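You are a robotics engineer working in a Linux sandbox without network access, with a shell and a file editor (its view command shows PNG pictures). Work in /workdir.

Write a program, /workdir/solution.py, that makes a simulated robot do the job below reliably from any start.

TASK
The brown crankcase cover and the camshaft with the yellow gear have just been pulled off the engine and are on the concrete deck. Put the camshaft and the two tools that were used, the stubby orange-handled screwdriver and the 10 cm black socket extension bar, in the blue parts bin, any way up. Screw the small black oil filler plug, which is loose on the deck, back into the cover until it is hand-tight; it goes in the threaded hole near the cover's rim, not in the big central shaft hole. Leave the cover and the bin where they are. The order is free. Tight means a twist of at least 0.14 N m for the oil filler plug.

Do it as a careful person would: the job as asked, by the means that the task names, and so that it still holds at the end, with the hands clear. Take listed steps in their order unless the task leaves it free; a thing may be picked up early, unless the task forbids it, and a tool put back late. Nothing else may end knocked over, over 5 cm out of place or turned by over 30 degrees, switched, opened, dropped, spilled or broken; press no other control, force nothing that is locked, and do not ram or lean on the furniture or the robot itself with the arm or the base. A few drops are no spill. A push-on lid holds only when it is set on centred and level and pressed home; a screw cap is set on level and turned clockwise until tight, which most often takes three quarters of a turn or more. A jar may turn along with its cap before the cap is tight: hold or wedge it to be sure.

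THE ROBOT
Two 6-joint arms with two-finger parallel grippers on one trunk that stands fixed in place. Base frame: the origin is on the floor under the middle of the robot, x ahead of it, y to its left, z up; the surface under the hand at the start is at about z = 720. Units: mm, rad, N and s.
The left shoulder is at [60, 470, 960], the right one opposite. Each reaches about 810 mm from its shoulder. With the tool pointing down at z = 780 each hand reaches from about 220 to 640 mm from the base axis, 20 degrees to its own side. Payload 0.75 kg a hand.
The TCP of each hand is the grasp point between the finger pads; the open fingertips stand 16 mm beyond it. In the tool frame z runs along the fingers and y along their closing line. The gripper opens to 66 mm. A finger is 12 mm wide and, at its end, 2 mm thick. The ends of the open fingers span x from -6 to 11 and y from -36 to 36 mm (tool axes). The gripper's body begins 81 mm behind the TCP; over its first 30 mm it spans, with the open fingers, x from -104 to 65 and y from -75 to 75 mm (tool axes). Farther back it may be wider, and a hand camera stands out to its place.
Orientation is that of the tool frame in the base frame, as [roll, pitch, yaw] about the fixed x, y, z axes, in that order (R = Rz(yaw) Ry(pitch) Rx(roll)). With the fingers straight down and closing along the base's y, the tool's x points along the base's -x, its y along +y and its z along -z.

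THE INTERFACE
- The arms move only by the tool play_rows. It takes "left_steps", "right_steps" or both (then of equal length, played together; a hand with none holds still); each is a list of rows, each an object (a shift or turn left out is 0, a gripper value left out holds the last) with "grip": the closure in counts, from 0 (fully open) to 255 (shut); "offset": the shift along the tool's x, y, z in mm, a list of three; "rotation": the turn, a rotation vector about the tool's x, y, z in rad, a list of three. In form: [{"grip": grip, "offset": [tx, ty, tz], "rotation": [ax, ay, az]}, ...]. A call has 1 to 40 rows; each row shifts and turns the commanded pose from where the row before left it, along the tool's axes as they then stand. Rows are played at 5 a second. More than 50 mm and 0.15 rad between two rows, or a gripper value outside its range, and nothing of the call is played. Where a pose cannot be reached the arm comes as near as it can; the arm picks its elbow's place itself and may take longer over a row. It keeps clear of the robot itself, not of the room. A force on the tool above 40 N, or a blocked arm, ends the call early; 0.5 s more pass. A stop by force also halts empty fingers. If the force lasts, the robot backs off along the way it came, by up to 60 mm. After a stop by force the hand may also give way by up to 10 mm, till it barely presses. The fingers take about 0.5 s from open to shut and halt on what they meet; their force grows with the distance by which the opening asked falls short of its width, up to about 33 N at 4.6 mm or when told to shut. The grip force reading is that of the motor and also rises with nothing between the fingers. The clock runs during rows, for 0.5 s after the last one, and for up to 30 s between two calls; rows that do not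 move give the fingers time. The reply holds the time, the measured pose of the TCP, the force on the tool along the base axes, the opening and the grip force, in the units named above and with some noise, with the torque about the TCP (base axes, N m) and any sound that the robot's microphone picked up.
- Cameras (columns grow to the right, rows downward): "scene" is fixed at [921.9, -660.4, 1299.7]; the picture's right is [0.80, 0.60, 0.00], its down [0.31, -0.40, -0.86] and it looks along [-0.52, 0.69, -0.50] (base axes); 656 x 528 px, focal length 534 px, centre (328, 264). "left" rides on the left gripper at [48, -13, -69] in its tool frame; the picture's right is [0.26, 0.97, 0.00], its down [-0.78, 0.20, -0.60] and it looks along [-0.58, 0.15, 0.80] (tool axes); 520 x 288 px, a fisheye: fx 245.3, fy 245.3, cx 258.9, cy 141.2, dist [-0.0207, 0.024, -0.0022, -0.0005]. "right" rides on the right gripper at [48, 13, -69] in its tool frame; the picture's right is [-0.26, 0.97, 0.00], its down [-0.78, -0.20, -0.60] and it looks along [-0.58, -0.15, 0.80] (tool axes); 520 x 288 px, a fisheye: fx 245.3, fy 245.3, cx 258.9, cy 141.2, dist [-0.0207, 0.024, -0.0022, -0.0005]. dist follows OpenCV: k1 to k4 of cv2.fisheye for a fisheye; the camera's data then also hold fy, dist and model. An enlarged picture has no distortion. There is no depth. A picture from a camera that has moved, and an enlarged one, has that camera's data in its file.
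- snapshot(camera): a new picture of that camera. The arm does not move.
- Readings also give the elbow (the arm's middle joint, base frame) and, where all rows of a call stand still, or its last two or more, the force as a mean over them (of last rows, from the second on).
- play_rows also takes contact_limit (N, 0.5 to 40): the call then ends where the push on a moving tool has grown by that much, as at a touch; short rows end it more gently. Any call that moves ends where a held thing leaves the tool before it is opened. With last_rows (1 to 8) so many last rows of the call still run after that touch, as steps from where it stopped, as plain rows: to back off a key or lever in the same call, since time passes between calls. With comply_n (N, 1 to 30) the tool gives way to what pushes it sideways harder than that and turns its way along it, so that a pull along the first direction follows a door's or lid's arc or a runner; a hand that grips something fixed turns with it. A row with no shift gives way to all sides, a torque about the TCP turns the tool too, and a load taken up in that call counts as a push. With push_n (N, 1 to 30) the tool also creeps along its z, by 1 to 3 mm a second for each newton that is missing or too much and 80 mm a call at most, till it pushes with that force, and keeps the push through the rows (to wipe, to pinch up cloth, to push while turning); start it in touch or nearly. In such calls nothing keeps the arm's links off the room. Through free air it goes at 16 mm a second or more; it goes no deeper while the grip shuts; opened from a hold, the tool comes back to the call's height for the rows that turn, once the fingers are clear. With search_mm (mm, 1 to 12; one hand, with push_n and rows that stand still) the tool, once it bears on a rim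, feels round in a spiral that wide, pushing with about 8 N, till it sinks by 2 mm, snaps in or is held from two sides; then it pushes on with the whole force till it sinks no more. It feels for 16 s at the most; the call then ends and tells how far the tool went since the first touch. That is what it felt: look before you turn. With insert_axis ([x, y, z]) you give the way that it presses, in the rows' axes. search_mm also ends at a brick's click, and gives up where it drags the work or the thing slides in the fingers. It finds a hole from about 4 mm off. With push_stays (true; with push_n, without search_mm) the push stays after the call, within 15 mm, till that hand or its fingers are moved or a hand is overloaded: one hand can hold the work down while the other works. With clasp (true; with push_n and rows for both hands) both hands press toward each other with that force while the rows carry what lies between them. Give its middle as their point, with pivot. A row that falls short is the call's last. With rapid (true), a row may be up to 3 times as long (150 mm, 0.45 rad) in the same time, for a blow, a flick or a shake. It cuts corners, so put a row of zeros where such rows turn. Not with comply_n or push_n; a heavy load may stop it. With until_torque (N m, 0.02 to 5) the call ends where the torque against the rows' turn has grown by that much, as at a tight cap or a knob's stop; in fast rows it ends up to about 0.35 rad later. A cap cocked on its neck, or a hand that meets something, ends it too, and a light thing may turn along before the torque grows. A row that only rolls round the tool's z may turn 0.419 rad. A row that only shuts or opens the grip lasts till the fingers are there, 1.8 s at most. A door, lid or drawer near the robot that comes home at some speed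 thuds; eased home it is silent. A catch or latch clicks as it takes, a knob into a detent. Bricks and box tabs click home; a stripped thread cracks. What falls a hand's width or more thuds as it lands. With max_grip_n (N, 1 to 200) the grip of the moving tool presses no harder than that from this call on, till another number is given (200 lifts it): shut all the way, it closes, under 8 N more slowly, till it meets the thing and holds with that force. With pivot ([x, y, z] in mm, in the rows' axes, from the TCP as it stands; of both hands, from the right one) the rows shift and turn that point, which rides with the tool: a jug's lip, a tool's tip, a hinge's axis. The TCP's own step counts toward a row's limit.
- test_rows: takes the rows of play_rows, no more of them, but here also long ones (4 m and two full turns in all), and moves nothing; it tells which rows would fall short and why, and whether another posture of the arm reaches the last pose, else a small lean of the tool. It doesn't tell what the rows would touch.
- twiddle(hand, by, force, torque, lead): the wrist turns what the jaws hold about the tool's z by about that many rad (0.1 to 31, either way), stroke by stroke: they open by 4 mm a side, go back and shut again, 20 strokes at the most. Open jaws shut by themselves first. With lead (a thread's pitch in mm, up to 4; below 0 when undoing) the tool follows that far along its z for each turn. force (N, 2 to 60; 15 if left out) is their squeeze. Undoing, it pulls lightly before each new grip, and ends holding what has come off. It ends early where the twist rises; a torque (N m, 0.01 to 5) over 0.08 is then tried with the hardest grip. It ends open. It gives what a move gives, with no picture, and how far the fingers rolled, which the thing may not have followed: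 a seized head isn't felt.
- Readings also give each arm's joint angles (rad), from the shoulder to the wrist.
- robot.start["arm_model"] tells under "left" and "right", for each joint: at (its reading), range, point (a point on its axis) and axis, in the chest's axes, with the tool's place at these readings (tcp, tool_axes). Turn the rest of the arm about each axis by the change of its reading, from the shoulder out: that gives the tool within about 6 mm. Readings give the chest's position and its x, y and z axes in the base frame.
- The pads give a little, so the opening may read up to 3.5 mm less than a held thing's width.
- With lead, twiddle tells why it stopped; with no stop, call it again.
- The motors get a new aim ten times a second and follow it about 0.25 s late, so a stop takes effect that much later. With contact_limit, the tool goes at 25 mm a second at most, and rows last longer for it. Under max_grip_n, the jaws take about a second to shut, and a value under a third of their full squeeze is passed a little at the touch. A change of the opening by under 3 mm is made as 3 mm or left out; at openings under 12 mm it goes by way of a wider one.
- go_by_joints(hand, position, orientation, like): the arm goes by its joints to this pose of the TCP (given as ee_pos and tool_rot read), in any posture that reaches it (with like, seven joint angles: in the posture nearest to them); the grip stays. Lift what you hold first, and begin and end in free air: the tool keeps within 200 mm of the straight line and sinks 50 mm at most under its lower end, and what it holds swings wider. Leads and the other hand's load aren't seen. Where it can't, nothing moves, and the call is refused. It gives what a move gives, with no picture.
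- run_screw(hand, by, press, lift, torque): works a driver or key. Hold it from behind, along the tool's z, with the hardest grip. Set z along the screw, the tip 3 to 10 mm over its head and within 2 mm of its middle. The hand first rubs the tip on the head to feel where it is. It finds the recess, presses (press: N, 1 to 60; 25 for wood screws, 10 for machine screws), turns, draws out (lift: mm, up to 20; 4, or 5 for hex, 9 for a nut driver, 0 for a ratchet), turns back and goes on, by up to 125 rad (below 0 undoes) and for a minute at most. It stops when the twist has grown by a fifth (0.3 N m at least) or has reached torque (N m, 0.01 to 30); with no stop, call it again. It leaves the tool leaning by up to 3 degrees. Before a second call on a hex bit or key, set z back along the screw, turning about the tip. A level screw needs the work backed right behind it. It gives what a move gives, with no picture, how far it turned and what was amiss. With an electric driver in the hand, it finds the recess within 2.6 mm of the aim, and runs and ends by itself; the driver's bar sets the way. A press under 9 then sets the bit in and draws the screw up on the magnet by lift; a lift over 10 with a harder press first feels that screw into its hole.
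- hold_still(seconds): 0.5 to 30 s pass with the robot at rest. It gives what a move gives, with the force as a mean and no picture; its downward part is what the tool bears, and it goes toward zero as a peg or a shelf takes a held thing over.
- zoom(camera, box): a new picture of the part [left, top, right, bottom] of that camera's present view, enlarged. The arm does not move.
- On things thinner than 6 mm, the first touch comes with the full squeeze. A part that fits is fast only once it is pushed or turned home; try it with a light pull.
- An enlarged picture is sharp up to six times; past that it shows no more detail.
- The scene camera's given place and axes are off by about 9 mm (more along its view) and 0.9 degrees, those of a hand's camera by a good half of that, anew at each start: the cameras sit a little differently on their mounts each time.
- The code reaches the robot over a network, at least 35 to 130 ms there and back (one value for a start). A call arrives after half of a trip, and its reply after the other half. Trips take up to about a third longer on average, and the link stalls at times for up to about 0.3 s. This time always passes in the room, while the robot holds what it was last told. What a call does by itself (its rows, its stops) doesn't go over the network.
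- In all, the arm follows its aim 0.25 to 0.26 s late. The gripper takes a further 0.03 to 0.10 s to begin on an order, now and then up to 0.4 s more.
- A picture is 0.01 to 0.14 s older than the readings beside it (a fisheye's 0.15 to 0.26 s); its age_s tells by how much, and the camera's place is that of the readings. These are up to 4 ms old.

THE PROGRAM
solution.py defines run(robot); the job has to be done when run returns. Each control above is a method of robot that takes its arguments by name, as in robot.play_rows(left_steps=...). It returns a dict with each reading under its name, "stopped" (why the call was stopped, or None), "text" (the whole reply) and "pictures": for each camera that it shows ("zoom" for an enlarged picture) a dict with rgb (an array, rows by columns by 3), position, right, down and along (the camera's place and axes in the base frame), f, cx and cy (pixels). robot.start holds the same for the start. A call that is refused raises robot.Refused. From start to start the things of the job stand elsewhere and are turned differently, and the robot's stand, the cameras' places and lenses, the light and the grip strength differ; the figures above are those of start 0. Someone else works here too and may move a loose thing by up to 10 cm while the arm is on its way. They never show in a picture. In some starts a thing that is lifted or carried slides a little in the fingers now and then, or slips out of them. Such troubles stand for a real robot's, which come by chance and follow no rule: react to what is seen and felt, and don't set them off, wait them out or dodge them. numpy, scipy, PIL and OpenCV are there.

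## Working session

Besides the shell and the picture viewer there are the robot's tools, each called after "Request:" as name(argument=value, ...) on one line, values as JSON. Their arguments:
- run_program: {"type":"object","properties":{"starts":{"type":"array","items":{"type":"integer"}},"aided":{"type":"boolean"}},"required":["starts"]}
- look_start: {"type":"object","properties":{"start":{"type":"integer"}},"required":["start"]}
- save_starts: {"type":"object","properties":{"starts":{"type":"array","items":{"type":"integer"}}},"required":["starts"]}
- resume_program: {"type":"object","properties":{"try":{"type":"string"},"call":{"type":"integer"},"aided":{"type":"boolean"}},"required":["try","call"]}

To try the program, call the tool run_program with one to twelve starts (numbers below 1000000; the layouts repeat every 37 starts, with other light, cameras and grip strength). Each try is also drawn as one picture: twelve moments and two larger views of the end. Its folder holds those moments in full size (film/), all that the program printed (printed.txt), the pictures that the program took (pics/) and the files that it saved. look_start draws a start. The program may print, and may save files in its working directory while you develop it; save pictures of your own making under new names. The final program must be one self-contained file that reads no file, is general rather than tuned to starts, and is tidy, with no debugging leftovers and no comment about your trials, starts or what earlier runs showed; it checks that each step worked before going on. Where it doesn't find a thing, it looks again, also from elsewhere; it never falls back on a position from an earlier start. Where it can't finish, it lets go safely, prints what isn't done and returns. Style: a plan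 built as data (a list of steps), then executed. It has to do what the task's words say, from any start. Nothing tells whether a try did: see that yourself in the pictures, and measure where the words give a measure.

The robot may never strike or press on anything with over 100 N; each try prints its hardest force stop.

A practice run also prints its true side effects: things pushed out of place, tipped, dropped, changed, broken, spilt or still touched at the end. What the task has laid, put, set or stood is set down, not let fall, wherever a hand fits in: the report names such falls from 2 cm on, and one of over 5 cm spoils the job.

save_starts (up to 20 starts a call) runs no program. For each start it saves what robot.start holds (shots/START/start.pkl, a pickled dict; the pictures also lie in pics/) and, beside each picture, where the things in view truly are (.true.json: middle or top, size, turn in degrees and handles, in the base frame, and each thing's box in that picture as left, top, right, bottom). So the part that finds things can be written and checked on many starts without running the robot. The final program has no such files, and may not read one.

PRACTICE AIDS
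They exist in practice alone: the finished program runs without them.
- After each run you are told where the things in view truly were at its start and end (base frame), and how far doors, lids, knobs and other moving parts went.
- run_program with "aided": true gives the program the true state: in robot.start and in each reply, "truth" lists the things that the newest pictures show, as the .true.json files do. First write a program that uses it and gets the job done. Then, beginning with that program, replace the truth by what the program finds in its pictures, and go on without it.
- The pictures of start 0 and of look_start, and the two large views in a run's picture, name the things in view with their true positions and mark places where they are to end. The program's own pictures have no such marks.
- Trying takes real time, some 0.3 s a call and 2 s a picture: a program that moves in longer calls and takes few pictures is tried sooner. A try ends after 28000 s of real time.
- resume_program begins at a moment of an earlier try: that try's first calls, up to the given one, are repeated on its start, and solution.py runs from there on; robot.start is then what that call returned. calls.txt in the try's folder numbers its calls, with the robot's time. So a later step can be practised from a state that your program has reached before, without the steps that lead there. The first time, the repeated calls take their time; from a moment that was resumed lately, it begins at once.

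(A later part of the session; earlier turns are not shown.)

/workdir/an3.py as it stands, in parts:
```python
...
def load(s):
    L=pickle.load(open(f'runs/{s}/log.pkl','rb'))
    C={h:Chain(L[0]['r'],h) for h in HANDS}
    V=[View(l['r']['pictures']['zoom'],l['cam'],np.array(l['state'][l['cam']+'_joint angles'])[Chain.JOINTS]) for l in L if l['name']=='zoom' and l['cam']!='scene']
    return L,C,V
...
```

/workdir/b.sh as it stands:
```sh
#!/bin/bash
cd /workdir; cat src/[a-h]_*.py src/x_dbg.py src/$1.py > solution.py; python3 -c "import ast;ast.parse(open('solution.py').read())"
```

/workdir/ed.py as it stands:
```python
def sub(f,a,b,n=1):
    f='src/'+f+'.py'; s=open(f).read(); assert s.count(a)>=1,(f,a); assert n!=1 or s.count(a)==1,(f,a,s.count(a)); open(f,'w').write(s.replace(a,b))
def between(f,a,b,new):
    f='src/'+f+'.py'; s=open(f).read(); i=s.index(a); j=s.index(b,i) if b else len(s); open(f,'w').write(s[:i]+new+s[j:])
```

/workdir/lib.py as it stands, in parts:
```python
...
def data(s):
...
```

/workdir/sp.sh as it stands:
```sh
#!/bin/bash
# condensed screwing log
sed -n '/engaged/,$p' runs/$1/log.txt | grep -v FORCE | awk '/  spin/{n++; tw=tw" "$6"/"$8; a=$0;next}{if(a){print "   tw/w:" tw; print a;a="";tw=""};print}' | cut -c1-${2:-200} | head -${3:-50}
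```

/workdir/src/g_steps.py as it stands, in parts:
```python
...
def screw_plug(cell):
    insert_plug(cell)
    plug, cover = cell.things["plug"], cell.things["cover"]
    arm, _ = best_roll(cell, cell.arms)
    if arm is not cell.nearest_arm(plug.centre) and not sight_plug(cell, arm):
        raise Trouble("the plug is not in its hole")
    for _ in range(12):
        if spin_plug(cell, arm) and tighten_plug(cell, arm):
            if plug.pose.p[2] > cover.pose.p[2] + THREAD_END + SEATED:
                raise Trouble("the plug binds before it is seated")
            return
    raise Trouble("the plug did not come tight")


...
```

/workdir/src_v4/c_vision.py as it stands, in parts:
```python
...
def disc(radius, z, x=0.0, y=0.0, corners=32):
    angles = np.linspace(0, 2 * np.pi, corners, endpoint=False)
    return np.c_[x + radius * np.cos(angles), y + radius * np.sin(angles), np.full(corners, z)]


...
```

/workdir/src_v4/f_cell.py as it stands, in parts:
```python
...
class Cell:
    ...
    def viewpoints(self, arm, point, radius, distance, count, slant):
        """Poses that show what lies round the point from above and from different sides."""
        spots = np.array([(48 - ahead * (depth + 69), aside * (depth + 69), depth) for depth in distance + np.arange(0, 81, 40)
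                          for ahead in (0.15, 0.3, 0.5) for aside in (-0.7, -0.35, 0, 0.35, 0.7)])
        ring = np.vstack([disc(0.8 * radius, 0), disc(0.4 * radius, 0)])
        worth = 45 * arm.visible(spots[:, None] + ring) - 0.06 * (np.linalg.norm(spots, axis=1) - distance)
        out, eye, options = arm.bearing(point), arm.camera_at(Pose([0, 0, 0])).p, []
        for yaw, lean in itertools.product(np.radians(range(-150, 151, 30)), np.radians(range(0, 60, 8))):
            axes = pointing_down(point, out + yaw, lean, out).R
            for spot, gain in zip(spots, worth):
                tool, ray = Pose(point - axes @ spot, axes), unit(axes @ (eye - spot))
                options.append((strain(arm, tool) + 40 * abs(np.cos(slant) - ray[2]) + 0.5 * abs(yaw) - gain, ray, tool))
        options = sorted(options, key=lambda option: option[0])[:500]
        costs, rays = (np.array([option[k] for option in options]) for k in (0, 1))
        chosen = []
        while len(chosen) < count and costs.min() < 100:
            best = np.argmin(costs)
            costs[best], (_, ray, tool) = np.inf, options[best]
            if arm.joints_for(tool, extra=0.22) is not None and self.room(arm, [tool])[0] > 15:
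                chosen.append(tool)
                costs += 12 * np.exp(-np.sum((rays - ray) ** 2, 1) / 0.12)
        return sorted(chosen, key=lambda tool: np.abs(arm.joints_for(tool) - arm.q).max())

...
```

Request:
resume_program(try="030_start29", call=333, aided=true)

```text
start 29: the program ran to its end; ended at 908 s after 168 calls; force stops 0; side effects: none; picture: runs/032_start29/film.png
truly, at the start (base frame, mm): camshaft middle [383.0, 387.0, 793.0], turned -120.0 degrees; parts bin top [609.0, 348.0, 724.0], turned -69.0 degrees; stubby screwdriver middle [279.0, 522.0, 734.0], turned 129.0 degrees; parts bin middle [609.0, 348.0, 782.0], turned -69.0 degrees; extension bar middle [267.0, 118.0, 729.0], turned 168.0 degrees; crankcase cover middle [548.0, 29.0, 748.0], turned 153.0 degrees; cover bolt middle [760.0, -456.0, 916.0], turned 73.0 degrees; cover bolt middle [762.0, -500.0, 916.0], turned -69.0 degrees; cover bolt middle [761.0, -410.0, 916.0], turned 85.0 degrees; cover bolt middle [758.0, -477.0, 916.0], turned 100.0 degrees; cover bolt middle [759.0, -433.0, 916.0], turned 93.0 degrees; cover bolt middle [762.0, -519.0, 916.0], turned 103.0 degrees; oil filler plug middle [550.0, -190.0, 738.0], turned 0.0 degrees
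truly, at the end (base frame, mm): camshaft middle [648.0, 371.0, 797.0], turned 150.0 degrees; parts bin middle [609.0, 348.0, 782.0], turned -69.0 degrees; crankcase cover middle [562.0, 32.0, 748.0], turned 150.0 degrees; oil filler plug middle [650.0, 29.0, 782.0], turned 140.0 degrees; parts bag middle [876.0, 361.0, 813.0], turned -98.0 degrees
The plug stands fast against 0.51 N m.
29 None
```

```bash
cd /workdir && ./sp.sh 031_start14 200 70; echo ------; ./sp.sh 032_start29 200 70
```

```text
[189 491s] engaged [ 0.8 -1.  -0.5] lean 46.0 skew -0.21
   tw/w: 0.23/-1.9 0.07/-1.5 0.23/-1.7 0.03/-2.0 -0.01/-2.5 0.21/-2.9 -0.05/-2.7 0.05/-2.1 0.04/-1.2 0.17/-0.4 0.12/0.4 -0.07/-0.1 0.08/1.6 0.27/2.9
[205 511s]   spin 0.1 tw 0.27 w 2.9 [ 2.3 -0.6  3.2] | cra 571,-46,748 y162 t0 | oil 658,-31,782 y52 t0 
[216 530s] plug 0.93 yaw 52.0 [ 1.3  0.9 -1.2] | cra 571,-46,748 y162 t0 | oil 658,-31,782 y52 t0 
[225 544s] recognise cover 0.17 [540.3  48.  748. ] ground 0.0
[270 588s] recognise cover 0.92 [576.1 -54.3 748.4] ground 0.0
[278 615s] engaged [-0.3  0.8 -0.6] lean 54.0 skew 0.0
[282 619s]   tighten 3.0 [-0.2  0.1 -2.6] T 0.03 M [0.07, 0.17, 0.27] w 5.8 | cra 571,-46,748 y162 t0 | oil 657,-31,782 y50 t0 
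[284 621s]   tighten 6.0 [-0.  -0.1 -5.6] T 0.1 M [-0.16, 0.39, 0.34] w 5.8 | cra 571,-46,748 y162 t0 | oil 657,-31,782 y48 t0 
[286 624s]   tighten 9.0 [-0.1 -0.1 -8.7] T 0.04 M [-0.08, 0.33, 0.27] w 5.8 | cra 570,-46,748 y162 t0 | oil 657,-31,782 y45 t0 
[288 626s]   tighten 12.0 [ -0.4  -0.2 -12. ] T -0.02 M [0.4, -0.44, 0.01] w 5.8 | cra 571,-46,748 y162 t0 | oil 657,-31,782 y42 t0 
[290 629s] TIGHT [ 2.9  2.9 20. ] 0 13 m_stroke>disengage>sight_plug>views_of>travel
[299 653s] plug 0.91 yaw 42.0 [ 1.7  0.3 -0.8] | cra 571,-46,748 y162 t0 | oil 657,-31,782 y42 t0 
[308 668s] recognise cover 0.41 [651.2 -17.6 747.9] ground 0.0
[318 690s] closer cover 0.21 [653.6 -25.9 748.4]
[363 730s] recognise cover 0.91 [575.9 -54.3 748.4] ground 0.0
[363 730s]   cover turned [-0.   0.1 -0.3] [-0.2 -0.4 -0.1] | cra 571,-46,748 y162 t0 
[367 752s] engaged [-0.5  0.6  0.6] lean 54.0 skew -0.0
[371 757s]   tighten 3.0 [-0.2 -0.2 -2.7] T 0.1 M [0.09, -0.09, 0.12] w 5.8 | cra 570,-46,748 y162 t0 | oil 657,-31,782 y40 t0 
[373 759s]   tighten 6.0 [-0.3 -0.3 -5.8] T 0.06 M [-0.31, 0.49, 0.11] w 5.8 | cra 571,-46,748 y162 t0 | oil 657,-31,782 y37 t0 
[375 762s]   tighten 9.0 [-0.3 -0.4 -8.8] T 0.17 M [0.14, -0.07, 0.28] w 5.8 | cra 571,-45,748 y162 t0 | oil 657,-31,782 y35 t0 
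[377 764s]   tighten 12.0 [ -0.7  -0.6 -11.8] T 0.49 M [-0.25, -0.01, 0.18] w 6.1 | cra 571,-45,748 y162 t0 | oil 658,-30,782 y33 t0 
[388 784s] plug 0.91 yaw 34.0 [ 2.   1.3 -0.3] | cra 571,-45,748 y162 t0 | oil 658,-30,782 y33 t0 
[397 798s] recognise cover 0.4 [652.1 -16.4 747.8] ground 0.0
[407 820s] closer cover 0.18 [653.5 -24.9 748.5]
[452 860s] recognise cover 0.93 [575.9 -53.6 748.3] ground 0.0
[452 860s]   cover turned [ 0.1 -0.  -0. ] [ 0.1  0.7 -0. ] | cra 571,-45,748 y162 t0 
[462 888s] engaged [1. 0. 1.] lean 54.0 skew -0.0
[466 892s]   tighten 3.0 [-0.5 -0.  -3. ] T 0.11 M [0.34, -0.28, 0.31] w 5.8 | cra 571,-45,748 y162 t0 | oil 658,-30,782 y33 t0 
[468 894s]   tighten 6.0 [-0.6 -0.7 -5.4] T 0.43 M [0.09, -0.1, 0.48] w 6.1 | cra 571,-45,748 y162 t0 | oil 658,-30,782 y33 t0 
[479 915s] plug 0.92 yaw 32.0 [ 2.2  0.7 -0.4] | cra 571,-45,748 y162 t0 | oil 658,-30,782 y33 t0 
------
[215 651s] engaged [-0.   0.   1.2] lean 46.0 skew -0.23
   tw/w: 0.39/-2.4 0.02/-2.4 0.04/-2.8 0.03/-3.2 0.23/-3.7 0.15/-4.1 0.04/-3.5 0.09/-3.1 0.18/-2.3 0.09/-1.5 0.02/-0.6 0.04/-0.2 0.0/1.6 0.07/2.7 0.16/2.5
[232 674s]   spin -0.3 tw 0.16 w 2.5 [-0.4 -2.1  2.2] | cra 559,31,748 y151 t0 | oil 647,29,782 y153 t0 
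[243 700s] plug 0.93 yaw -28.0 [ 1.8 -1.2 -2.1] | cra 559,31,748 y151 t0 | oil 647,29,782 y153 t0 
[248 711s] engaged [ 0.4 -0.1 -0.2] lean 48.0 skew -0.18
   tw/w: 0.11/-1.0 0.49/-1.2 0.24/-0.3
[253 718s]   spin -0.3 tw 0.24 w -0.3 [-0.3 -1.1  0.7] | cra 559,31,748 y151 t0 | oil 647,29,782 y140 t0 
[264 744s] plug 0.92 yaw -40.0 [ 0.2  0.1 -2.2] | cra 559,31,748 y151 t0 | oil 647,29,782 y140 t0 
[273 765s] engaged [ 0.1 -0.2 -1. ] lean 48.0 skew -0.12
   tw/w: 0.14/-0.4 0.22/0.0 0.22/0.4 0.01/0.3 -0.05/-2.6
[280 776s]   spin 1.9 tw -0.05 w -2.6 [-1.8 -5.9  4.1] | cra 559,31,748 y151 t0 | oil 647,29,782 y140 t0 
[281 778s] STOPPED stopped in row 3 (left hand): the held thing left the tool screw_plug>spin_plug
   tw/w: 0.03/-16.1
[281 778s]   spin 1.7 tw 0.03 w -16.1 [-3.5 -7.1  3.1] | cra 561,31,748 y151 t0 | oil 649,30,782 y141 t0 
[293 796s] plug 0.94 yaw 139.0 [ 1.9  1.1 -1.9] | cra 561,31,748 y151 t0 | oil 649,30,782 y141 t0 
[302 810s] recognise cover 0.34 [571.4   3.  748. ] ground 0.0
[347 854s] recognise cover 0.9 [568.7  18.2 748.7] ground 0.0
[353 879s] engaged [ 0.1 -0.4 -0.6] lean 57.0 skew -0.0
[356 883s] MOVED crankcase cover [557.  31. 748.] [562.  32. 748.] t 0 screw_plug>tighten_plug>firm_stroke>follow
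[356 883s] MOVED oil filler plug [645.  30. 783.] [650.  29. 782.] t 0 screw_plug>tighten_plug>firm_stroke>follow
[357 884s]   tighten 3.0 [-0.7  0.2 -2.6] T 0.51 M [0.0, -0.19, 0.72] w 6.2 | cra 562,32,748 y151 t0 | oil 650,29,782 y140 t0 
[368 908s] plug 0.96 yaw -41.0 [ 3.3 -1.8 -2.3] | cra 562,32,748 y150 t0 | oil 650,29,782 y140 t0 
```

```bash
cd /workdir && cat t12.py | head -30; cat mont.py; python3 - <<'E'
import pickle,cv2,numpy as np
V=pickle.load(open('runs/031_start14/data.pkl','rb'))['views']
print([v['n'] for v in V])
ims=[v for v in V if 217<v['n']<=225 or 299<v['n']<=308]
row=[cv2.resize((v['rgb']*(0.5+0.5*v['clear'][...,None])).astype(np.uint8),(400,400)) for v in ims]
print([(v['p'].round(),round(v['f'])) for v in ims])
cv2.imwrite('v/a.png',np.vstack([np.hstack(row[:3]),np.hstack(row[3:6])])[...,::-1])
E
```

```text
exec(open('lib.py').read())
def cp(run,tag):
    d=pickle.load(open(f'runs/{run}/cp_{tag}.pkl','rb')); T=make_things()
    for n,(p,b) in d['things'].items(): T[n].pose=p and Pose(*p)
    return T,d
def views(run):
    D=pickle.load(open(f'runs/{run}/data.pkl','rb')); return {x['n']:unplain(x) for x in D['views']}
def arm_of(d,i):
    class R: start=d['start']
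    class C: robot=R; state=R.start
    a=Arm(C,HANDS[i]); a.errors=d['arms'][i]['errors']; return a
def gam(im,g=0.55): return (255*(im/255.)**g).astype(np.uint8)
def crop(v,c,rad,im,n=400):
    r=1.3*rad*v.f/np.linalg.norm(v.pose.p-c); c=v.project(c); k=n/2/r
    M=np.array([[k,0,n/2-k*c[0]],[0,k,n/2-k*c[1]]]); return cv2.warpAffine(im,M,(n,n),flags=cv2.INTER_CUBIC),M
def dbg(v,t,pose,g=0.7,n=400):
    im,M=crop(v,pose(t.middle),t.radius,gam(bgr(v),g),n)
    for c,parts in t.layers:
        P,nn=outline(v,parts,pose)
        if len(P)<2: continue
        px=v.project(pose(P)); sc=v.f/np.mean((pose(P)-v.pose.p)@v.pose.R[:,2]); off,st=edges_near(v,c,px,nn,max(3.5,1.5*sc))
        ok=(st>0.2)&(np.abs(off)<max(1.5,1.2*sc))
        for u,o,s in zip(px@M[:,:2].T+M[:,2],ok,st): cv2.circle(im,tuple(int(round(x)) for x in u),1,(0,255,0) if o else (0,255,255) if s>0.2 else (0,0,255),-1)
    return im
def grid(ims,c,f='v/a.png'):
    ims=ims+[0*ims[0]]*(-len(ims)%c); cv2.imwrite(f,np.vstack([np.hstack(ims[i:i+c]) for i in range(0,len(ims),c)]))
import sys,cv2,numpy as np
def mont(files,out,cols=3,scale=1.0,labels=None):
    ims=[cv2.imread(f) if isinstance(f,str) else f for f in files]
    h=max(i.shape[0] for i in ims); w=max(i.shape[1] for i in ims)
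    rows=(len(ims)+cols-1)//cols
    M=np.zeros((rows*h,cols*w,3),np.uint8)
    for k,i in enumerate(ims):
        i=i.copy()
        lab=labels[k] if labels else (files[k][-28:] if isinstance(files[k],str) else str(k))
        cv2.putText(i,lab,(4,14),0,0.45,(0,0,0),3);cv2.putText(i,lab,(4,14),0,0.45,(0,255,255),1)
        M[k//cols*h:k//cols*h+i.shape[0],k%cols*w:k%cols*w+i.shape[1]]=i
    if scale!=1: M=cv2.resize(M,None,fx=scale,fy=scale,interpolation=cv2.INTER_AREA if scale<1 else cv2.INTER_CUBIC)
    cv2.imwrite(out,M)
if __name__=='__main__':
    mont(sys.argv[4:],sys.argv[1],int(sys.argv[2]),float(sys.argv[3]))
[175, 178, 181, 210, 213, 216, 219, 222, 225, 229, 230, 234, 235, 239, 240, 244, 245, 249, 250, 254, 255, 259, 260, 264, 265, 269, 270, 293, 296, 299, 302, 305, 308, 311, 314, 318, 322, 323, 327, 328, 332, 333, 337, 338, 342, 343, 347, 348, 352, 353, 357, 358, 362, 363, 382, 385, 388, 391, 394, 397, 400, 403, 407, 411, 412, 416, 417, 421, 422, 426, 427, 431, 432, 436, 437, 441, 442, 446, 447, 451, 452, 473, 476, 479]
[(array([ 607., -272., 1007.]), 285), (array([ 415., -148., 1028.]), 287), (array([456.,  10., 992.]), 243), (array([ 603., -184.,  980.]), 248), (array([ 495., -194.,  987.]), 244), (array([456.,  10., 996.]), 241)]
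```

View /workdir/v/a.png

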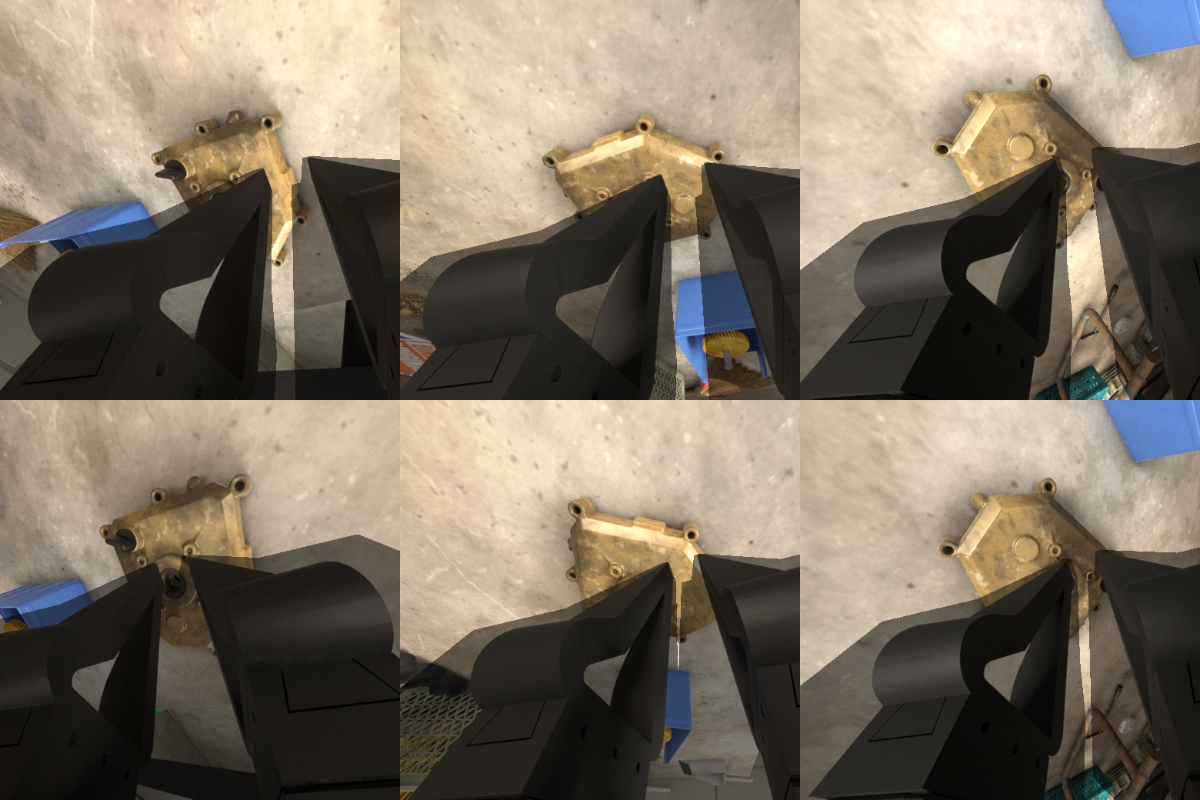

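```bash
cd /workdir && python3 - <<'E'
from ed import *
sub('f_cell','ring = np.vstack([disc(0.8 * radius, 0), disc(0.4 * radius, 0)])','ring = np.vstack([disc(share * min(radius, 110), 0) for share in (0.4, 0.8)])')
sub('g_steps','for _ in range(12):\n        if spin','for _ in range(14):\n        if spin')
E
./b.sh x_none
```

```text
(no output)
```

Request:
run_program(starts=[20,31,1,23,10,18], aided=true)

```text
start 20: the program ran to its end; ended at 639 s after 361 calls; force stops 0; side effects: none; picture: runs/033_start20/film.png
truly, at the start (base frame, mm): camshaft middle [382.0, 289.0, 793.0], turned 53.0 degrees; parts bin top [566.0, 241.0, 724.0], turned -172.0 degrees; stubby screwdriver middle [235.0, 337.0, 734.0], turned 72.0 degrees; parts bin middle [566.0, 241.0, 782.0], turned -172.0 degrees; extension bar middle [240.0, 187.0, 729.0], turned -148.0 degrees; crankcase cover middle [548.0, -70.0, 748.0], turned -160.0 degrees; oil filler plug middle [550.0, -240.0, 738.0], turned 0.0 degrees
truly, at the end (base frame, mm): camshaft middle [568.0, 207.0, 797.0], turned 101.0 degrees; parts bin top [566.0, 241.0, 724.0], turned -172.0 degrees; stubby screwdriver middle [573.0, 273.0, 737.0], turned 37.0 degrees; parts bin middle [566.0, 241.0, 782.0], turned -172.0 degrees; extension bar middle [561.0, 299.0, 733.0], turned 164.0 degrees; crankcase cover middle [553.0, -59.0, 748.0], turned -163.0 degrees; plaster flake middle [354.0, 659.0, 721.0], turned -40.0 degrees
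Done: survey the deck.
Done: put the extension bar in the bin.
Done: put the screwdriver in the bin.
Done: put the camshaft in the bin.
Done: set the filler plug in its hole.
The plug stands fast against 0.44 N m.
Done: screw the filler plug tight.
Done: move the hands clear.
The job is done.

start 31: the program ran to its end; ended at 690 s after 391 calls; force stops 0; side effects: none; picture: runs/033_start31/film.png
truly, at the start (base frame, mm): camshaft middle [247.0, 266.0, 793.0], turned -162.0 degrees; parts bin top [578.0, 195.0, 724.0], turned -90.0 degrees; stubby screwdriver middle [252.0, 414.0, 734.0], turned 139.0 degrees; parts bin middle [578.0, 195.0, 782.0], turned -90.0 degrees; extension bar middle [227.0, -48.0, 729.0], turned 90.0 degrees; crankcase cover middle [562.0, -80.0, 748.0], turned -129.0 degrees; oil filler plug middle [550.0, -290.0, 738.0], turned 0.0 degrees
truly, at the end (base frame, mm): camshaft middle [589.0, 202.0, 797.0], turned -19.0 degrees; parts bin top [578.0, 195.0, 724.0], turned -90.0 degrees; stubby screwdriver middle [543.0, 195.0, 737.0], turned 75.0 degrees; parts bin middle [578.0, 195.0, 782.0], turned -90.0 degrees; extension bar middle [521.0, 192.0, 733.0], turned 35.0 degrees; crankcase cover middle [558.0, -74.0, 748.0], turned -130.0 degrees; plaster flake middle [354.0, 609.0, 721.0], turned -40.0 degrees
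Done: survey the deck.
Done: put the extension bar in the bin.
Done: put the screwdriver in the bin.
Done: put the camshaft in the bin.
Done: set the filler plug in its hole.
The plug stands fast against 0.40 N m.
Done: screw the filler plug tight.
Done: move the hands clear.
The job is done.

start 1: the program ran to its end; ended at 638 s after 368 calls; force stops 0; side effects: none; picture: runs/033_start1/film.png
truly, at the start (base frame, mm): camshaft middle [260.0, 213.0, 793.0], turned -158.0 degrees; parts bin top [559.0, 164.0, 724.0], turned 67.0 degrees; stubby screwdriver middle [371.0, 215.0, 734.0], turned 97.0 degrees; parts bin middle [559.0, 164.0, 782.0], turned 67.0 degrees; extension bar middle [260.0, -9.0, 729.0], turned -66.0 degrees; crankcase cover middle [448.0, -145.0, 748.0], turned 178.0 degrees
truly, at the end (base frame, mm): camshaft middle [521.0, 172.0, 797.0], turned -34.0 degrees; parts bin top [559.0, 164.0, 724.0], turned 67.0 degrees; stubby screwdriver middle [558.0, 174.0, 737.0], turned 76.0 degrees; parts bin middle [559.0, 164.0, 782.0], turned 67.0 degrees; extension bar middle [579.0, 152.0, 733.0], turned 43.0 degrees; crankcase cover middle [451.0, -137.0, 748.0], turned -180.0 degrees; plaster flake middle [354.0, 609.0, 721.0], turned -40.0 degrees
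Done: survey the deck.
Done: put the extension bar in the bin.
Done: put the screwdriver in the bin.
Done: put the camshaft in the bin.
Done: set the filler plug in its hole.
The plug stands fast against 0.45 N m.
Done: screw the filler plug tight.
Done: move the hands clear.
The job is done.

start 23: the program ran to its end; ended at 651 s after 369 calls; force stops 0; side effects: extension bar was let fall 3 cm into its place; picture: runs/033_start23/film.png
truly, at the start (base frame, mm): camshaft middle [326.0, 145.0, 793.0], turned 62.0 degrees; parts bin top [669.0, 177.0, 724.0], turned 95.0 degrees; stubby screwdriver middle [307.0, 287.0, 734.0], turned 103.0 degrees; parts bin middle [669.0, 177.0, 782.0], turned 95.0 degrees; extension bar middle [303.0, 17.0, 729.0], turned -56.0 degrees; crankcase cover middle [578.0, -119.0, 748.0], turned 141.0 degrees
truly, at the end (base frame, mm): camshaft middle [709.0, 173.0, 797.0], turned 106.0 degrees; parts bin top [669.0, 177.0, 724.0], turned 95.0 degrees; stubby screwdriver middle [633.0, 165.0, 737.0], turned 180.0 degrees; parts bin middle [669.0, 177.0, 782.0], turned 95.0 degrees; extension bar middle [658.0, 206.0, 731.0], turned -7.0 degrees; crankcase cover middle [578.0, -121.0, 748.0], turned 140.0 degrees; plaster flake middle [404.0, 559.0, 721.0], turned -40.0 degrees
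Done: survey the deck.
Done: put the extension bar in the bin.
Done: put the screwdriver in the bin.
Done: put the camshaft in the bin.
Done: set the filler plug in its hole.
The plug stands fast against 0.38 N m.
Done: screw the filler plug tight.
Done: move the hands clear.
The job is done.

start 10: the program ran to its end; ended at 668 s after 387 calls; force stops 0; side effects: none; picture: runs/033_start10/film.png
truly, at the start (base frame, mm): camshaft middle [459.0, 119.0, 793.0], turned -55.0 degrees; stubby screwdriver middle [419.0, 266.0, 734.0], turned -151.0 degrees; parts bin middle [717.0, 313.0, 782.0], turned -120.0 degrees; extension bar middle [345.0, 135.0, 729.0], turned -85.0 degrees; crankcase cover middle [498.0, -60.0, 748.0], turned -179.0 degrees
truly, at the end (base frame, mm): camshaft middle [657.0, 339.0, 797.0], turned -93.0 degrees; parts bin top [717.0, 313.0, 724.0], turned -120.0 degrees; stubby screwdriver middle [752.0, 298.0, 737.0], turned -125.0 degrees; parts bin middle [717.0, 313.0, 782.0], turned -120.0 degrees; extension bar middle [685.0, 337.0, 733.0], turned -143.0 degrees; crankcase cover middle [499.0, -51.0, 748.0], turned -180.0 degrees; plaster flake middle [454.0, 609.0, 721.0], turned -40.0 degrees
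Done: survey the deck.
Done: put the extension bar in the bin.
Done: put the screwdriver in the bin.
Done: put the camshaft in the bin.
Done: set the filler plug in its hole.
The plug stands fast against 0.33 N m.
Done: screw the filler plug tight.
Done: move the hands clear.
The job is done.

start 18: the program ran to its end; ended at 965 s after 531 calls; force stops 0; side effects: extension bar was let fall 3 cm into its place; picture: runs/033_start18/film.png
truly, at the start (base frame, mm): camshaft middle [409.0, 323.0, 793.0], turned -56.0 degrees; parts bin top [723.0, 347.0, 724.0], turned -14.0 degrees; stubby screwdriver middle [524.0, 408.0, 734.0], turned -57.0 degrees; parts bin middle [723.0, 347.0, 782.0], turned -14.0 degrees; extension bar middle [370.0, 90.0, 729.0], turned 12.0 degrees; crankcase cover middle [589.0, 46.0, 748.0], turned -7.0 degrees; oil filler plug middle [650.0, -190.0, 738.0], turned 0.0 degrees
truly, at the end (base frame, mm): camshaft middle [718.0, 377.0, 797.0], turned 5.0 degrees; parts bin top [723.0, 347.0, 724.0], turned -14.0 degrees; stubby screwdriver middle [708.0, 318.0, 737.0], turned 172.0 degrees; parts bin middle [723.0, 347.0, 782.0], turned -14.0 degrees; extension bar middle [725.0, 271.0, 733.0], turned -39.0 degrees; crankcase cover middle [572.0, 42.0, 748.0], turned -22.0 degrees; plaster flake middle [454.0, 709.0, 721.0], turned -40.0 degrees
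Done: survey the deck.
Done: put the extension bar in the bin.
Done: put the screwdriver in the bin.
Done: put the camshaft in the bin.
Done: set the filler plug in its hole.
The plug stands so fast that the cover turns with it.
Done: screw the filler plug tight.
Done: move the hands clear.
The job is done.
```

```bash
cd /workdir && for s in 20 31 1 23 10 18; do echo == $s; grep -E "TROUBLE|STOPPED|TIGHT|tighten |cover turned|entry|closer|TEXT" runs/033_start$s/log.txt | grep -v FORCE | cut -c1-170 | head -24; done
```

```text
== 20
[158 298s] entry 90.0 [ 0.2 -0.3 -9. ] lean 44.0 | cra 547,-70,748 y-161 t0 | oil 607,-5,786 y40 t0 
[345 608s]   tighten 3.0 [-0.2 -0.2 -2.6] T -0.05 M [0.46, -0.3, 0.17] w 5.9 | cra 553,-60,748 y-163 t0 | oil 615,3,782 y40 t0 
[347 610s]   tighten 6.0 [-0.3 -0.5 -5.5] T 0.23 M [0.27, -0.15, 0.4] w 6.1 | cra 553,-60,748 y-163 t0 | oil 615,3,782 y38 t0 
[349 612s]   tighten 9.0 [-0.6 -0.9 -8. ] T 0.44 M [0.17, -0.11, 0.55] w 6.5 | cra 553,-59,748 y-163 t0 | oil 615,3,782 y38 t0 
== 31
[55 92s] closer bin 0.85 [576.2 200.8 782.1]
[171 332s] entry 90.0 [-1.5  0.2 -8.7] lean 41.0 | cra 561,-79,748 y-128 t0 | oil 577,8,786 y44 t0 
[339 597s]   tighten 3.0 [-0.3  0.2 -2.8] T -0.04 M [0.06, 0.32, 0.28] w 5.9 | cra 560,-75,748 y-128 t0 | oil 576,11,782 y58 t0 
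[341 600s]   tighten 6.0 [-0.1 -0.2 -5.7] T -0.04 M [-0.25, 0.54, 0.27] w 5.9 | cra 560,-75,748 y-128 t0 | oil 576,11,782 y55 t0 
[343 602s]   tighten 9.0 [-0.2 -0.3 -9. ] T -0.03 M [-0.06, 0.35, 0.22] w 5.9 | cra 560,-75,748 y-128 t0 | oil 576,11,782 y52 t0 
[345 605s]   tighten 12.0 [  0.1  -0.5 -11.7] T 0.04 M [-0.38, 0.54, 0.2] w 5.9 | cra 560,-75,748 y-129 t0 | oil 577,12,782 y49 t0 
[365 642s]   cover turned [ 0.1 -0.1 -0.4] [ 0.2  0.8 -0. ] | cra 560,-74,748 y-129 t0 | oil 578,12,782 y49 t0 
[373 658s]   tighten 3.0 [ 0.  -0.4 -2.5] T 0.06 M [-0.07, 0.22, 0.17] w 5.9 | cra 560,-74,748 y-129 t0 | oil 578,13,782 y48 t0 
[375 660s]   tighten 6.0 [-0.  -0.4 -5.6] T 0.06 M [0.62, -0.36, 0.27] w 5.9 | cra 559,-74,748 y-129 t0 | oil 577,12,782 y45 t0 
[377 663s]   tighten 9.0 [-0.3 -0.3 -8.4] T 0.25 M [0.47, -0.26, 0.44] w 6.1 | cra 559,-74,748 y-129 t0 | oil 577,12,782 y43 t0 
[379 665s]   tighten 12.0 [ -0.6  -0.7 -11. ] T 0.4 M [0.4, -0.22, 0.59] w 6.5 | cra 558,-74,748 y-130 t0 | oil 577,12,782 y42 t0 
== 1
[160 294s] entry 90.0 [ 0.7  2.2 -8. ] lean 22.0 | cra 448,-143,748 y179 t0 | oil 527,-103,787 y-11 t2 
[356 614s]   tighten 3.0 [-0.8 -0.  -1.8] T 0.45 M [0.25, -0.25, 0.58] w 6.1 | cra 451,-137,748 y-180 t0 | oil 529,-96,782 y-10 t0 
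== 23
[164 327s] entry 90.0 [ 0.5 -0.4 -6.6] lean 37.0 | cra 578,-119,748 y141 t0 | oil 664,-137,789 y29 t2 
[322 567s]   tighten 3.0 [-0.3 -0.3 -2.5] T 0.07 M [-0.03, 0.4, 0.25] w 6.0 | cra 577,-121,748 y140 t0 | oil 663,-139,782 y39 t0 
[324 569s]   tighten 6.0 [-0.3 -0.4 -5.2] T 0.22 M [0.08, -0.16, 0.2] w 6.0 | cra 577,-121,748 y140 t0 | oil 663,-139,782 y37 t0 
[326 572s]   tighten 9.0 [-0.4 -0.5 -8.5] T 0.13 M [-0.2, 0.53, 0.22] w 6.0 | cra 578,-121,748 y140 t0 | oil 664,-139,782 y33 t0 
[328 574s]   tighten 12.0 [ -0.5  -0.4 -11.6] T 0.15 M [0.3, -0.36, 0.22] w 6.0 | cra 578,-121,748 y140 t0 | oil 664,-139,782 y30 t0 
[348 608s]   cover turned [-0. -0. -0.] [-0.6  0.7 -0. ] | cra 578,-121,748 y140 t0 | oil 664,-139,782 y31 t0 
[355 623s]   tighten 3.0 [-0.4 -0.4 -2.5] T 0.14 M [-0.22, 0.47, 0.16] w 6.0 | cra 578,-121,748 y140 t0 | oil 664,-139,782 y29 t0 
[357 626s]   tighten 6.0 [-1.  -0.4 -5. ] T 0.38 M [0.37, -0.42, 0.51] w 6.2 | cra 578,-121,748 y140 t0 | oil 664,-139,782 y28 t0 
== 10
[163 282s] entry 90.0 [-1.6  2.  -9.3] lean 36.0 | cra 496,-59,748 y-178 t0 | oil 572,-16,786 y43 t0 
[333 560s]   tighten 3.0 [-0.4 -0.1 -3. ] T -0.08 M [0.04, 0.45, 0.26] w 5.9 | cra 499,-55,748 y-178 t0 | oil 575,-11,782 y54 t0 
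[335 562s]   tighten 6.0 [-0.4 -0.  -5.8] T 0.03 M [-0.2, 0.42, 0.2] w 5.9 | cra 500,-53,748 y-179 t0 | oil 577,-10,782 y51 t0 
[337 564s]   tighten 9.0 [-0.2 -0.3 -8.6] T 0.2 M [-0.04, 0.14, 0.27] w 5.9 | cra 499,-54,748 y-179 t0 | oil 576,-12,782 y48 t0 
[339 567s]   tighten 12.0 [ -0.3  -0.3 -11.6] T 0.1 M [-0.23, 0.32, 0.15] w 5.9 | cra 500,-52,748 y-179 t0 | oil 577,-11,782 y45 t0 
[360 612s]   cover turned [ 0.   0.  -1.6] [-0.2 -1.3 -0. ] | cra 500,-52,748 y-179 t0 | oil 577,-11,782 y46 t0 
[370 629s]   tighten 3.0 [-0.3 -0.1 -2.4] T 0.11 M [0.41, -0.3, 0.2] w 5.9 | cra 499,-52,748 y-179 t0 | oil 577,-10,782 y43 t0 
[372 632s]   tighten 6.0 [-0.3 -0.2 -5.2] T 0.22 M [0.21, -0.15, 0.28] w 5.9 | cra 499,-52,748 y-179 t0 | oil 577,-10,782 y41 t0 
[374 634s]   tighten 9.0 [-0.8 -0.6 -7.7] T 0.33 M [0.43, -0.28, 0.48] w 6.5 | cra 499,-51,748 y-180 t0 | oil 577,-10,782 y40 t0 
== 18
[165 328s] entry 90.0 [ -0.3   0.9 -10.6] lean 33.0 | cra 588,46,748 y-7 t0 | oil 505,15,786 y47 t0 
[360 674s]   tighten 3.0 [-0.2  0.1 -2.3] T 0.15 M [0.18, 0.05, 0.19] w 8.2 | cra 583,49,748 y-10 t0 | oil 499,22,782 y50 t0 
[362 676s]   tighten 6.0 [-0.2  0.1 -5.6] T 0.08 M [0.01, -0.12, 0.1] w 8.2 | cra 582,48,748 y-11 t0 | oil 497,23,782 y47 t0 
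[364 679s]   tighten 9.0 [-0.4 -0.1 -8.5] T 0.16 M [0.2, 0.02, 0.2] w 8.4 | cra 583,46,748 y-11 t0 | oil 499,21,782 y44 t0 
[366 681s]   tighten 12.0 [ -0.6  -0.  -10.5] T 0.45 M [0.16, 0.03, 0.48] w 8.4 | cra 583,46,748 y-11 t0 | oil 499,21,782 y43 t0 
[386 714s]   cover turned [ 0.2  0.  -1.8] [-2.3  0.5  0.2] | cra 583,47,748 y-11 t0 | oil 498,22,782 y42 t0 
[393 727s]   tighten 3.0 [-0.5 -0.  -1.7] T 0.24 M [0.74, 0.46, 0.29] w 8.0 | cra 582,47,748 y-12 t0 | oil 498,22,782 y42 t0 
[395 730s]   tighten 6.0 [-0.7  0.4 -3.9] T 0.52 M [0.13, -0.02, 0.54] w 8.2 | cra 582,47,748 y-12 t0 | oil 497,23,782 y42 t0 
[397 732s]   tighten 9.0 [-0.8  0.7 -6.4] T 0.7 M [-0.09, 0.15, 0.66] w 8.6 | cra 582,46,748 y-12 t0 | oil 497,23,782 y41 t0 
[399 735s]   tighten 12.0 [-0.5  0.9 -9.5] T 0.68 M [0.51, 0.72, 0.62] w 9.0 | cra 582,46,748 y-13 t0 | oil 496,23,782 y41 t0 
[419 771s]   cover turned [-0.2 -0.1 -1.3] [-1.4  0.8 -0.2] | cra 582,46,748 y-13 t0 | oil 496,23,782 y41 t0 
[432 791s]   tighten 3.0 [-0.3 -0.  -2.2] T 0.17 M [0.51, 0.24, 0.23] w 7.8 | cra 579,46,748 y-14 t0 | oil 494,25,782 y40 t0 
[434 793s]   tighten 6.0 [-0.2  0.5 -4.2] T 0.42 M [0.66, 0.56, 0.46] w 8.0 | cra 579,46,748 y-14 t0 | oil 494,25,782 y40 t0 
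[436 796s]   tighten 9.0 [-0.8  0.4 -6.4] T 0.69 M [0.56, 0.78, 0.67] w 8.4 | cra 579,46,748 y-14 t0 | oil 494,25,782 y39 t0 
[438 799s]   tighten 12.0 [-0.6  0.6 -9.2] T 0.71 M [0.11, 0.28, 0.68] w 9.0 | cra 579,45,748 y-15 t0 | oil 493,25,782 y39 t0 
[458 835s]   cover turned [-0.   0.1 -2.8] [-5.4  5.4  0.2] | cra 577,47,748 y-16 t0 | oil 491,28,782 y38 t0 
[503 908s]   tighten 3.0 [ 0.1  0.3 -2.7] T 0.05 M [0.67, 0.44, 0.23] w 17.4 | cra 573,46,748 y-18 t0 | oil 487,31,782 y36 t0 
[505 911s]   tighten 6.0 [-0.   0.3 -4.3] T 0.37 M [0.87, 0.58, 0.6] w 17.8 | cra 572,45,748 y-19 t0 | oil 485,32,782 y35 t0 
[507 914s]   tighten 9.0 [-0.1  0.8 -7.4] T 0.41 M [0.54, 0.54, 0.54] w 18.1 | cra 572,43,748 y-21 t0 | oil 485,32,782 y33 t0 
[509 916s]   tighten 12.0 [-0.1  0.7 -9.9] T 0.65 M [0.44, 0.75, 0.75] w 18.3 | cra 572,42,748 y-22 t0 | oil 485,33,782 y32 t0 
[530 956s]   cover turned [-0.1 -0.  -5.2] [-4.7  3.1 -0.2] | cra 572,42,748 y-22 t0 | oil 484,34,782 y32 t0 
```

```bash
cd /workdir && ./sp.sh 033_start18 200 70
```

```text
[194 398s] engaged [-0.4  0.6  0.8] lean 16.0 skew -0.28
   tw/w: -0.0/-1.4 0.08/-1.2 -0.0/-1.2 0.09/-1.1 0.09/-1.1 0.01/-1.0 0.11/-0.8 0.01/-1.1 0.05/-1.3
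[205 413s]   spin -0.4 tw 0.05 w -1.3 [-1.4  0.5 -1.1] | cra 587,47,748 y-8 t0 | oil 504,16,785 y-64 t0 
[216 436s] plug 0.88 yaw 117.0 [-1.2  1.2  2.2] | cra 587,47,748 y-8 t0 | oil 504,16,785 y-64 t0 
[222 446s] engaged [-0.3 -0.1 -1.4] lean 16.0 skew -0.09
   tw/w: 0.15/-1.4 0.17/-1.3 0.11/-1.1 0.05/-1.3 0.13/-1.0 0.12/-1.1 0.13/-1.0 0.11/-1.0 0.05/-1.1 0.05/-1.0 0.05/-1.0 0.0/-0.9 0.15/-0.9 0.06/-1.0 0.12/-1.3
[239 468s]   spin -0.3 tw 0.12 w -1.3 [-0.7 -1.   1.2] | cra 585,47,748 y-8 t0 | oil 502,18,784 y116 t0 
[250 491s] plug 0.9 yaw 117.0 [-2.4  1.9  1.3] | cra 585,47,748 y-8 t0 | oil 502,18,784 y116 t0 
[255 500s] engaged [ 0.6 -0.  -0.2] lean 14.0 skew -0.08
   tw/w: 0.1/-2.0 0.2/-2.0 0.09/-1.3 0.18/-1.4
[261 508s]   spin 2.0 tw 0.18 w -1.4 [-0.5  0.4  0.2] | cra 586,48,748 y-8 t0 | oil 502,18,784 y69 t0 
[262 509s] MOVED oil filler plug [505.  15. 786.] [502.  19. 784.] t 0 screw_plug>spin_plug
   tw/w: 0.11/-1.3 0.14/-1.4 0.07/-1.3 0.06/-1.3 0.13/-1.1 0.04/-0.9 0.1/-1.0 -0.02/-0.9 0.11/-0.9 0.12/-1.0 0.15/-1.2
[272 522s]   spin -0.3 tw 0.15 w -1.2 [-0.5  1.  -0.6] | cra 585,48,748 y-9 t0 | oil 502,19,783 y-64 t0 
[283 545s] plug 0.86 yaw 117.0 [0.1 0.9 0.8] | cra 585,48,748 y-9 t0 | oil 502,19,783 y-64 t0 
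[287 553s] engaged [0.7 0.  0.7] lean 14.0 skew -0.08
   tw/w: 0.1/-1.2 0.12/-1.3 0.18/-1.3 0.17/-1.4 0.15/-1.3 0.07/-1.4 0.05/-1.5 0.16/-1.3 0.12/-1.2 0.08/-1.2 0.1/-0.9 0.12/-1.0 -0.0/-0.8 0.03/-1.0 0.06/-1.2
[304 575s]   spin -0.4 tw 0.06 w -1.2 [-0.4  0.   0.6] | cra 585,48,748 y-9 t0 | oil 501,20,782 y116 t0 
[315 597s] plug 0.88 yaw 116.0 [-0.7  0.9 -0.7] | cra 585,48,748 y-9 t0 | oil 501,20,782 y116 t0 
[322 609s] engaged [-0.4 -0.1  0.8] lean 14.0 skew -0.08
   tw/w: 0.11/-1.9 0.1/-1.2 0.04/-1.4 0.12/-1.3
[328 618s]   spin 2.0 tw 0.12 w -1.3 [0.5 0.3 0.2] | cra 585,48,748 y-9 t0 | oil 501,20,782 y69 t0 
[329 620s] MOVED crankcase cover [589.  46. 748.] [584.  48. 748.] t 0 screw_plug>spin_plug
   tw/w: 0.1/-0.7 0.23/1.1 0.27/3.2
[331 622s]   spin 1.3 tw 0.27 w 3.2 [ 0.9 -0.1  0.5] | cra 584,48,748 y-9 t0 | oil 501,21,782 y52 t0 
[342 644s] plug 0.93 yaw 51.0 [-1.4  1.4 -1. ] | cra 584,49,748 y-10 t0 | oil 500,21,782 y51 t0 
[351 659s] recognise cover 0.73 [575.2  58.9 748. ] ground 0.0
[356 669s] engaged [ 0.2 -0.   1. ] lean 15.0 skew -0.24
[360 674s]   tighten 3.0 [-0.2  0.1 -2.3] T 0.15 M [0.18, 0.05, 0.19] w 8.2 | cra 583,49,748 y-10 t0 | oil 499,22,782 y50 t0 
[361 675s] MOVED oil filler plug [502.  19. 784.] [498.  22. 782.] t 0 screw_plug>tighten_plug>firm_stroke>follow
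[362 676s]   tighten 6.0 [-0.2  0.1 -5.6] T 0.08 M [0.01, -0.12, 0.1] w 8.2 | cra 582,48,748 y-11 t0 | oil 497,23,782 y47 t0 
[364 679s]   tighten 9.0 [-0.4 -0.1 -8.5] T 0.16 M [0.2, 0.02, 0.2] w 8.4 | cra 583,46,748 y-11 t0 | oil 499,21,782 y44 t0 
[366 681s]   tighten 12.0 [ -0.6  -0.  -10.5] T 0.45 M [0.16, 0.03, 0.48] w 8.4 | cra 583,46,748 y-11 t0 | oil 499,21,782 y43 t0 
[377 700s] plug 0.9 yaw 42.0 [-1.7  0.4 -0.3] | cra 583,47,748 y-11 t0 | oil 498,22,782 y42 t0 
[386 714s] recognise cover 0.84 [573.9  57.  748.3] ground 0.0
[386 714s]   cover turned [ 0.2  0.  -1.8] [-2.3  0.5  0.2] | cra 583,47,748 y-11 t0 | oil 498,22,782 y42 t0 
[389 722s] engaged [-0.   0.6  0.9] lean 12.0 skew -0.2
[393 727s]   tighten 3.0 [-0.5 -0.  -1.7] T 0.24 M [0.74, 0.46, 0.29] w 8.0 | cra 582,47,748 y-12 t0 | oil 498,22,782 y42 t0 
[395 730s]   tighten 6.0 [-0.7  0.4 -3.9] T 0.52 M [0.13, -0.02, 0.54] w 8.2 | cra 582,47,748 y-12 t0 | oil 497,23,782 y42 t0 
[397 732s]   tighten 9.0 [-0.8  0.7 -6.4] T 0.7 M [-0.09, 0.15, 0.66] w 8.6 | cra 582,46,748 y-12 t0 | oil 497,23,782 y41 t0 
[399 735s]   tighten 12.0 [-0.5  0.9 -9.5] T 0.68 M [0.51, 0.72, 0.62] w 9.0 | cra 582,46,748 y-13 t0 | oil 496,23,782 y41 t0 
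[410 756s] plug 0.86 yaw 41.0 [-1.5  1.2 -0. ] | cra 582,46,748 y-13 t0 | oil 496,23,782 y41 t0 
[419 771s] recognise cover 0.72 [573.2  56.2 748.2] ground 0.0
[419 771s]   cover turned [-0.2 -0.1 -1.3] [-1.4  0.8 -0.2] | cra 582,46,748 y-13 t0 | oil 496,23,782 y41 t0 
[428 786s] engaged [-0.2 -0.1  3.6] lean 12.0 skew -0.2
[431 790s] MOVED crankcase cover [584.  48. 748.] [579.  46. 748.] t 0 screw_plug>tighten_plug>firm_stroke>follow
[432 791s]   tighten 3.0 [-0.3 -0.  -2.2] T 0.17 M [0.51, 0.24, 0.23] w 7.8 | cra 579,46,748 y-14 t0 | oil 494,25,782 y40 t0 
[434 793s]   tighten 6.0 [-0.2  0.5 -4.2] T 0.42 M [0.66, 0.56, 0.46] w 8.0 | cra 579,46,748 y-14 t0 | oil 494,25,782 y40 t0 
[436 796s]   tighten 9.0 [-0.8  0.4 -6.4] T 0.69 M [0.56, 0.78, 0.67] w 8.4 | cra 579,46,748 y-14 t0 | oil 494,25,782 y39 t0 
[437 798s] MOVED oil filler plug [498.  22. 782.] [493.  25. 782.] t 0 screw_plug>tighten_plug>firm_stroke>follow
[438 799s]   tighten 12.0 [-0.6  0.6 -9.2] T 0.71 M [0.11, 0.28, 0.68] w 9.0 | cra 579,45,748 y-15 t0 | oil 493,25,782 y39 t0 
[449 820s] plug 0.88 yaw 34.0 [-5.5  5.6 -0.2] | cra 577,47,748 y-16 t0 | oil 491,28,782 y38 t0 
[458 835s] recognise cover 0.77 [569.2  58.  748.2] ground 0.0
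[458 835s]   cover turned [-0.   0.1 -2.8] [-5.4  5.4  0.2] | cra 577,47,748 y-16 t0 | oil 491,28,782 y38 t0 
[466 849s] engaged [ 0.2  0.3 -0.3] lean 10.0 skew -0.17
[469 852s] MOVED oil filler plug [493.  25. 782.] [489.  30. 782.] t 0 screw_plug>spin_plug
   tw/w: 0.21/1.7 0.28/4.7
[470 854s]   spin 1.0 tw 0.28 w 4.7 [-2.6  0.1 -0.1] | cra 575,47,748 y-17 t0 | oil 489,31,782 y37 t0 
[481 875s] plug 0.91 yaw 37.0 [-2.4  2.7 -0.4] | cra 575,47,748 y-17 t0 | oil 489,31,782 y37 t0 
[490 890s] recognise cover 0.74 [567.3  58.4 748.3] ground 0.0
[499 904s] engaged [-3.   3.1 -6.1] lean 15.0 skew -0.13
[503 908s] MOVED crankcase cover [579.  46. 748.] [573.  46. 748.] t 0 screw_plug>tighten_plug>firm_stroke>rest
[503 908s]   tighten 3.0 [ 0.1  0.3 -2.7] T 0.05 M [0.67, 0.44, 0.23] w 17.4 | cra 573,46,748 y-18 t0 | oil 487,31,782 y36 t0 
[505 911s]   tighten 6.0 [-0.   0.3 -4.3] T 0.37 M [0.87, 0.58, 0.6] w 17.8 | cra 572,45,748 y-19 t0 | oil 485,32,782 y35 t0 
[507 914s]   tighten 9.0 [-0.1  0.8 -7.4] T 0.41 M [0.54, 0.54, 0.54] w 18.1 | cra 572,43,748 y-21 t0 | oil 485,32,782 y33 t0 
[509 916s]   tighten 12.0 [-0.1  0.7 -9.9] T 0.65 M [0.44, 0.75, 0.75] w 18.3 | cra 572,42,748 y-22 t0 | oil 485,33,782 y32 t0 
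[511 919s] MOVED oil filler plug [489.  30. 782.] [484.  34. 782.] t 0 lug>tighten_plug>firm_stroke>disengage>follow
[521 940s] plug 0.87 yaw 34.0 [-4.6  3.4 -0.3] | cra 572,42,748 y-22 t0 | oil 484,34,782 y32 t0 
[530 956s] recognise cover 0.71 [564.4  54.8 748.1] ground 0.0
[530 956s]   cover turned [-0.1 -0.  -5.2] [-4.7  3.1 -0.2] | cra 572,42,748 y-22 t0 | oil 484,34,782 y32 t0 
```

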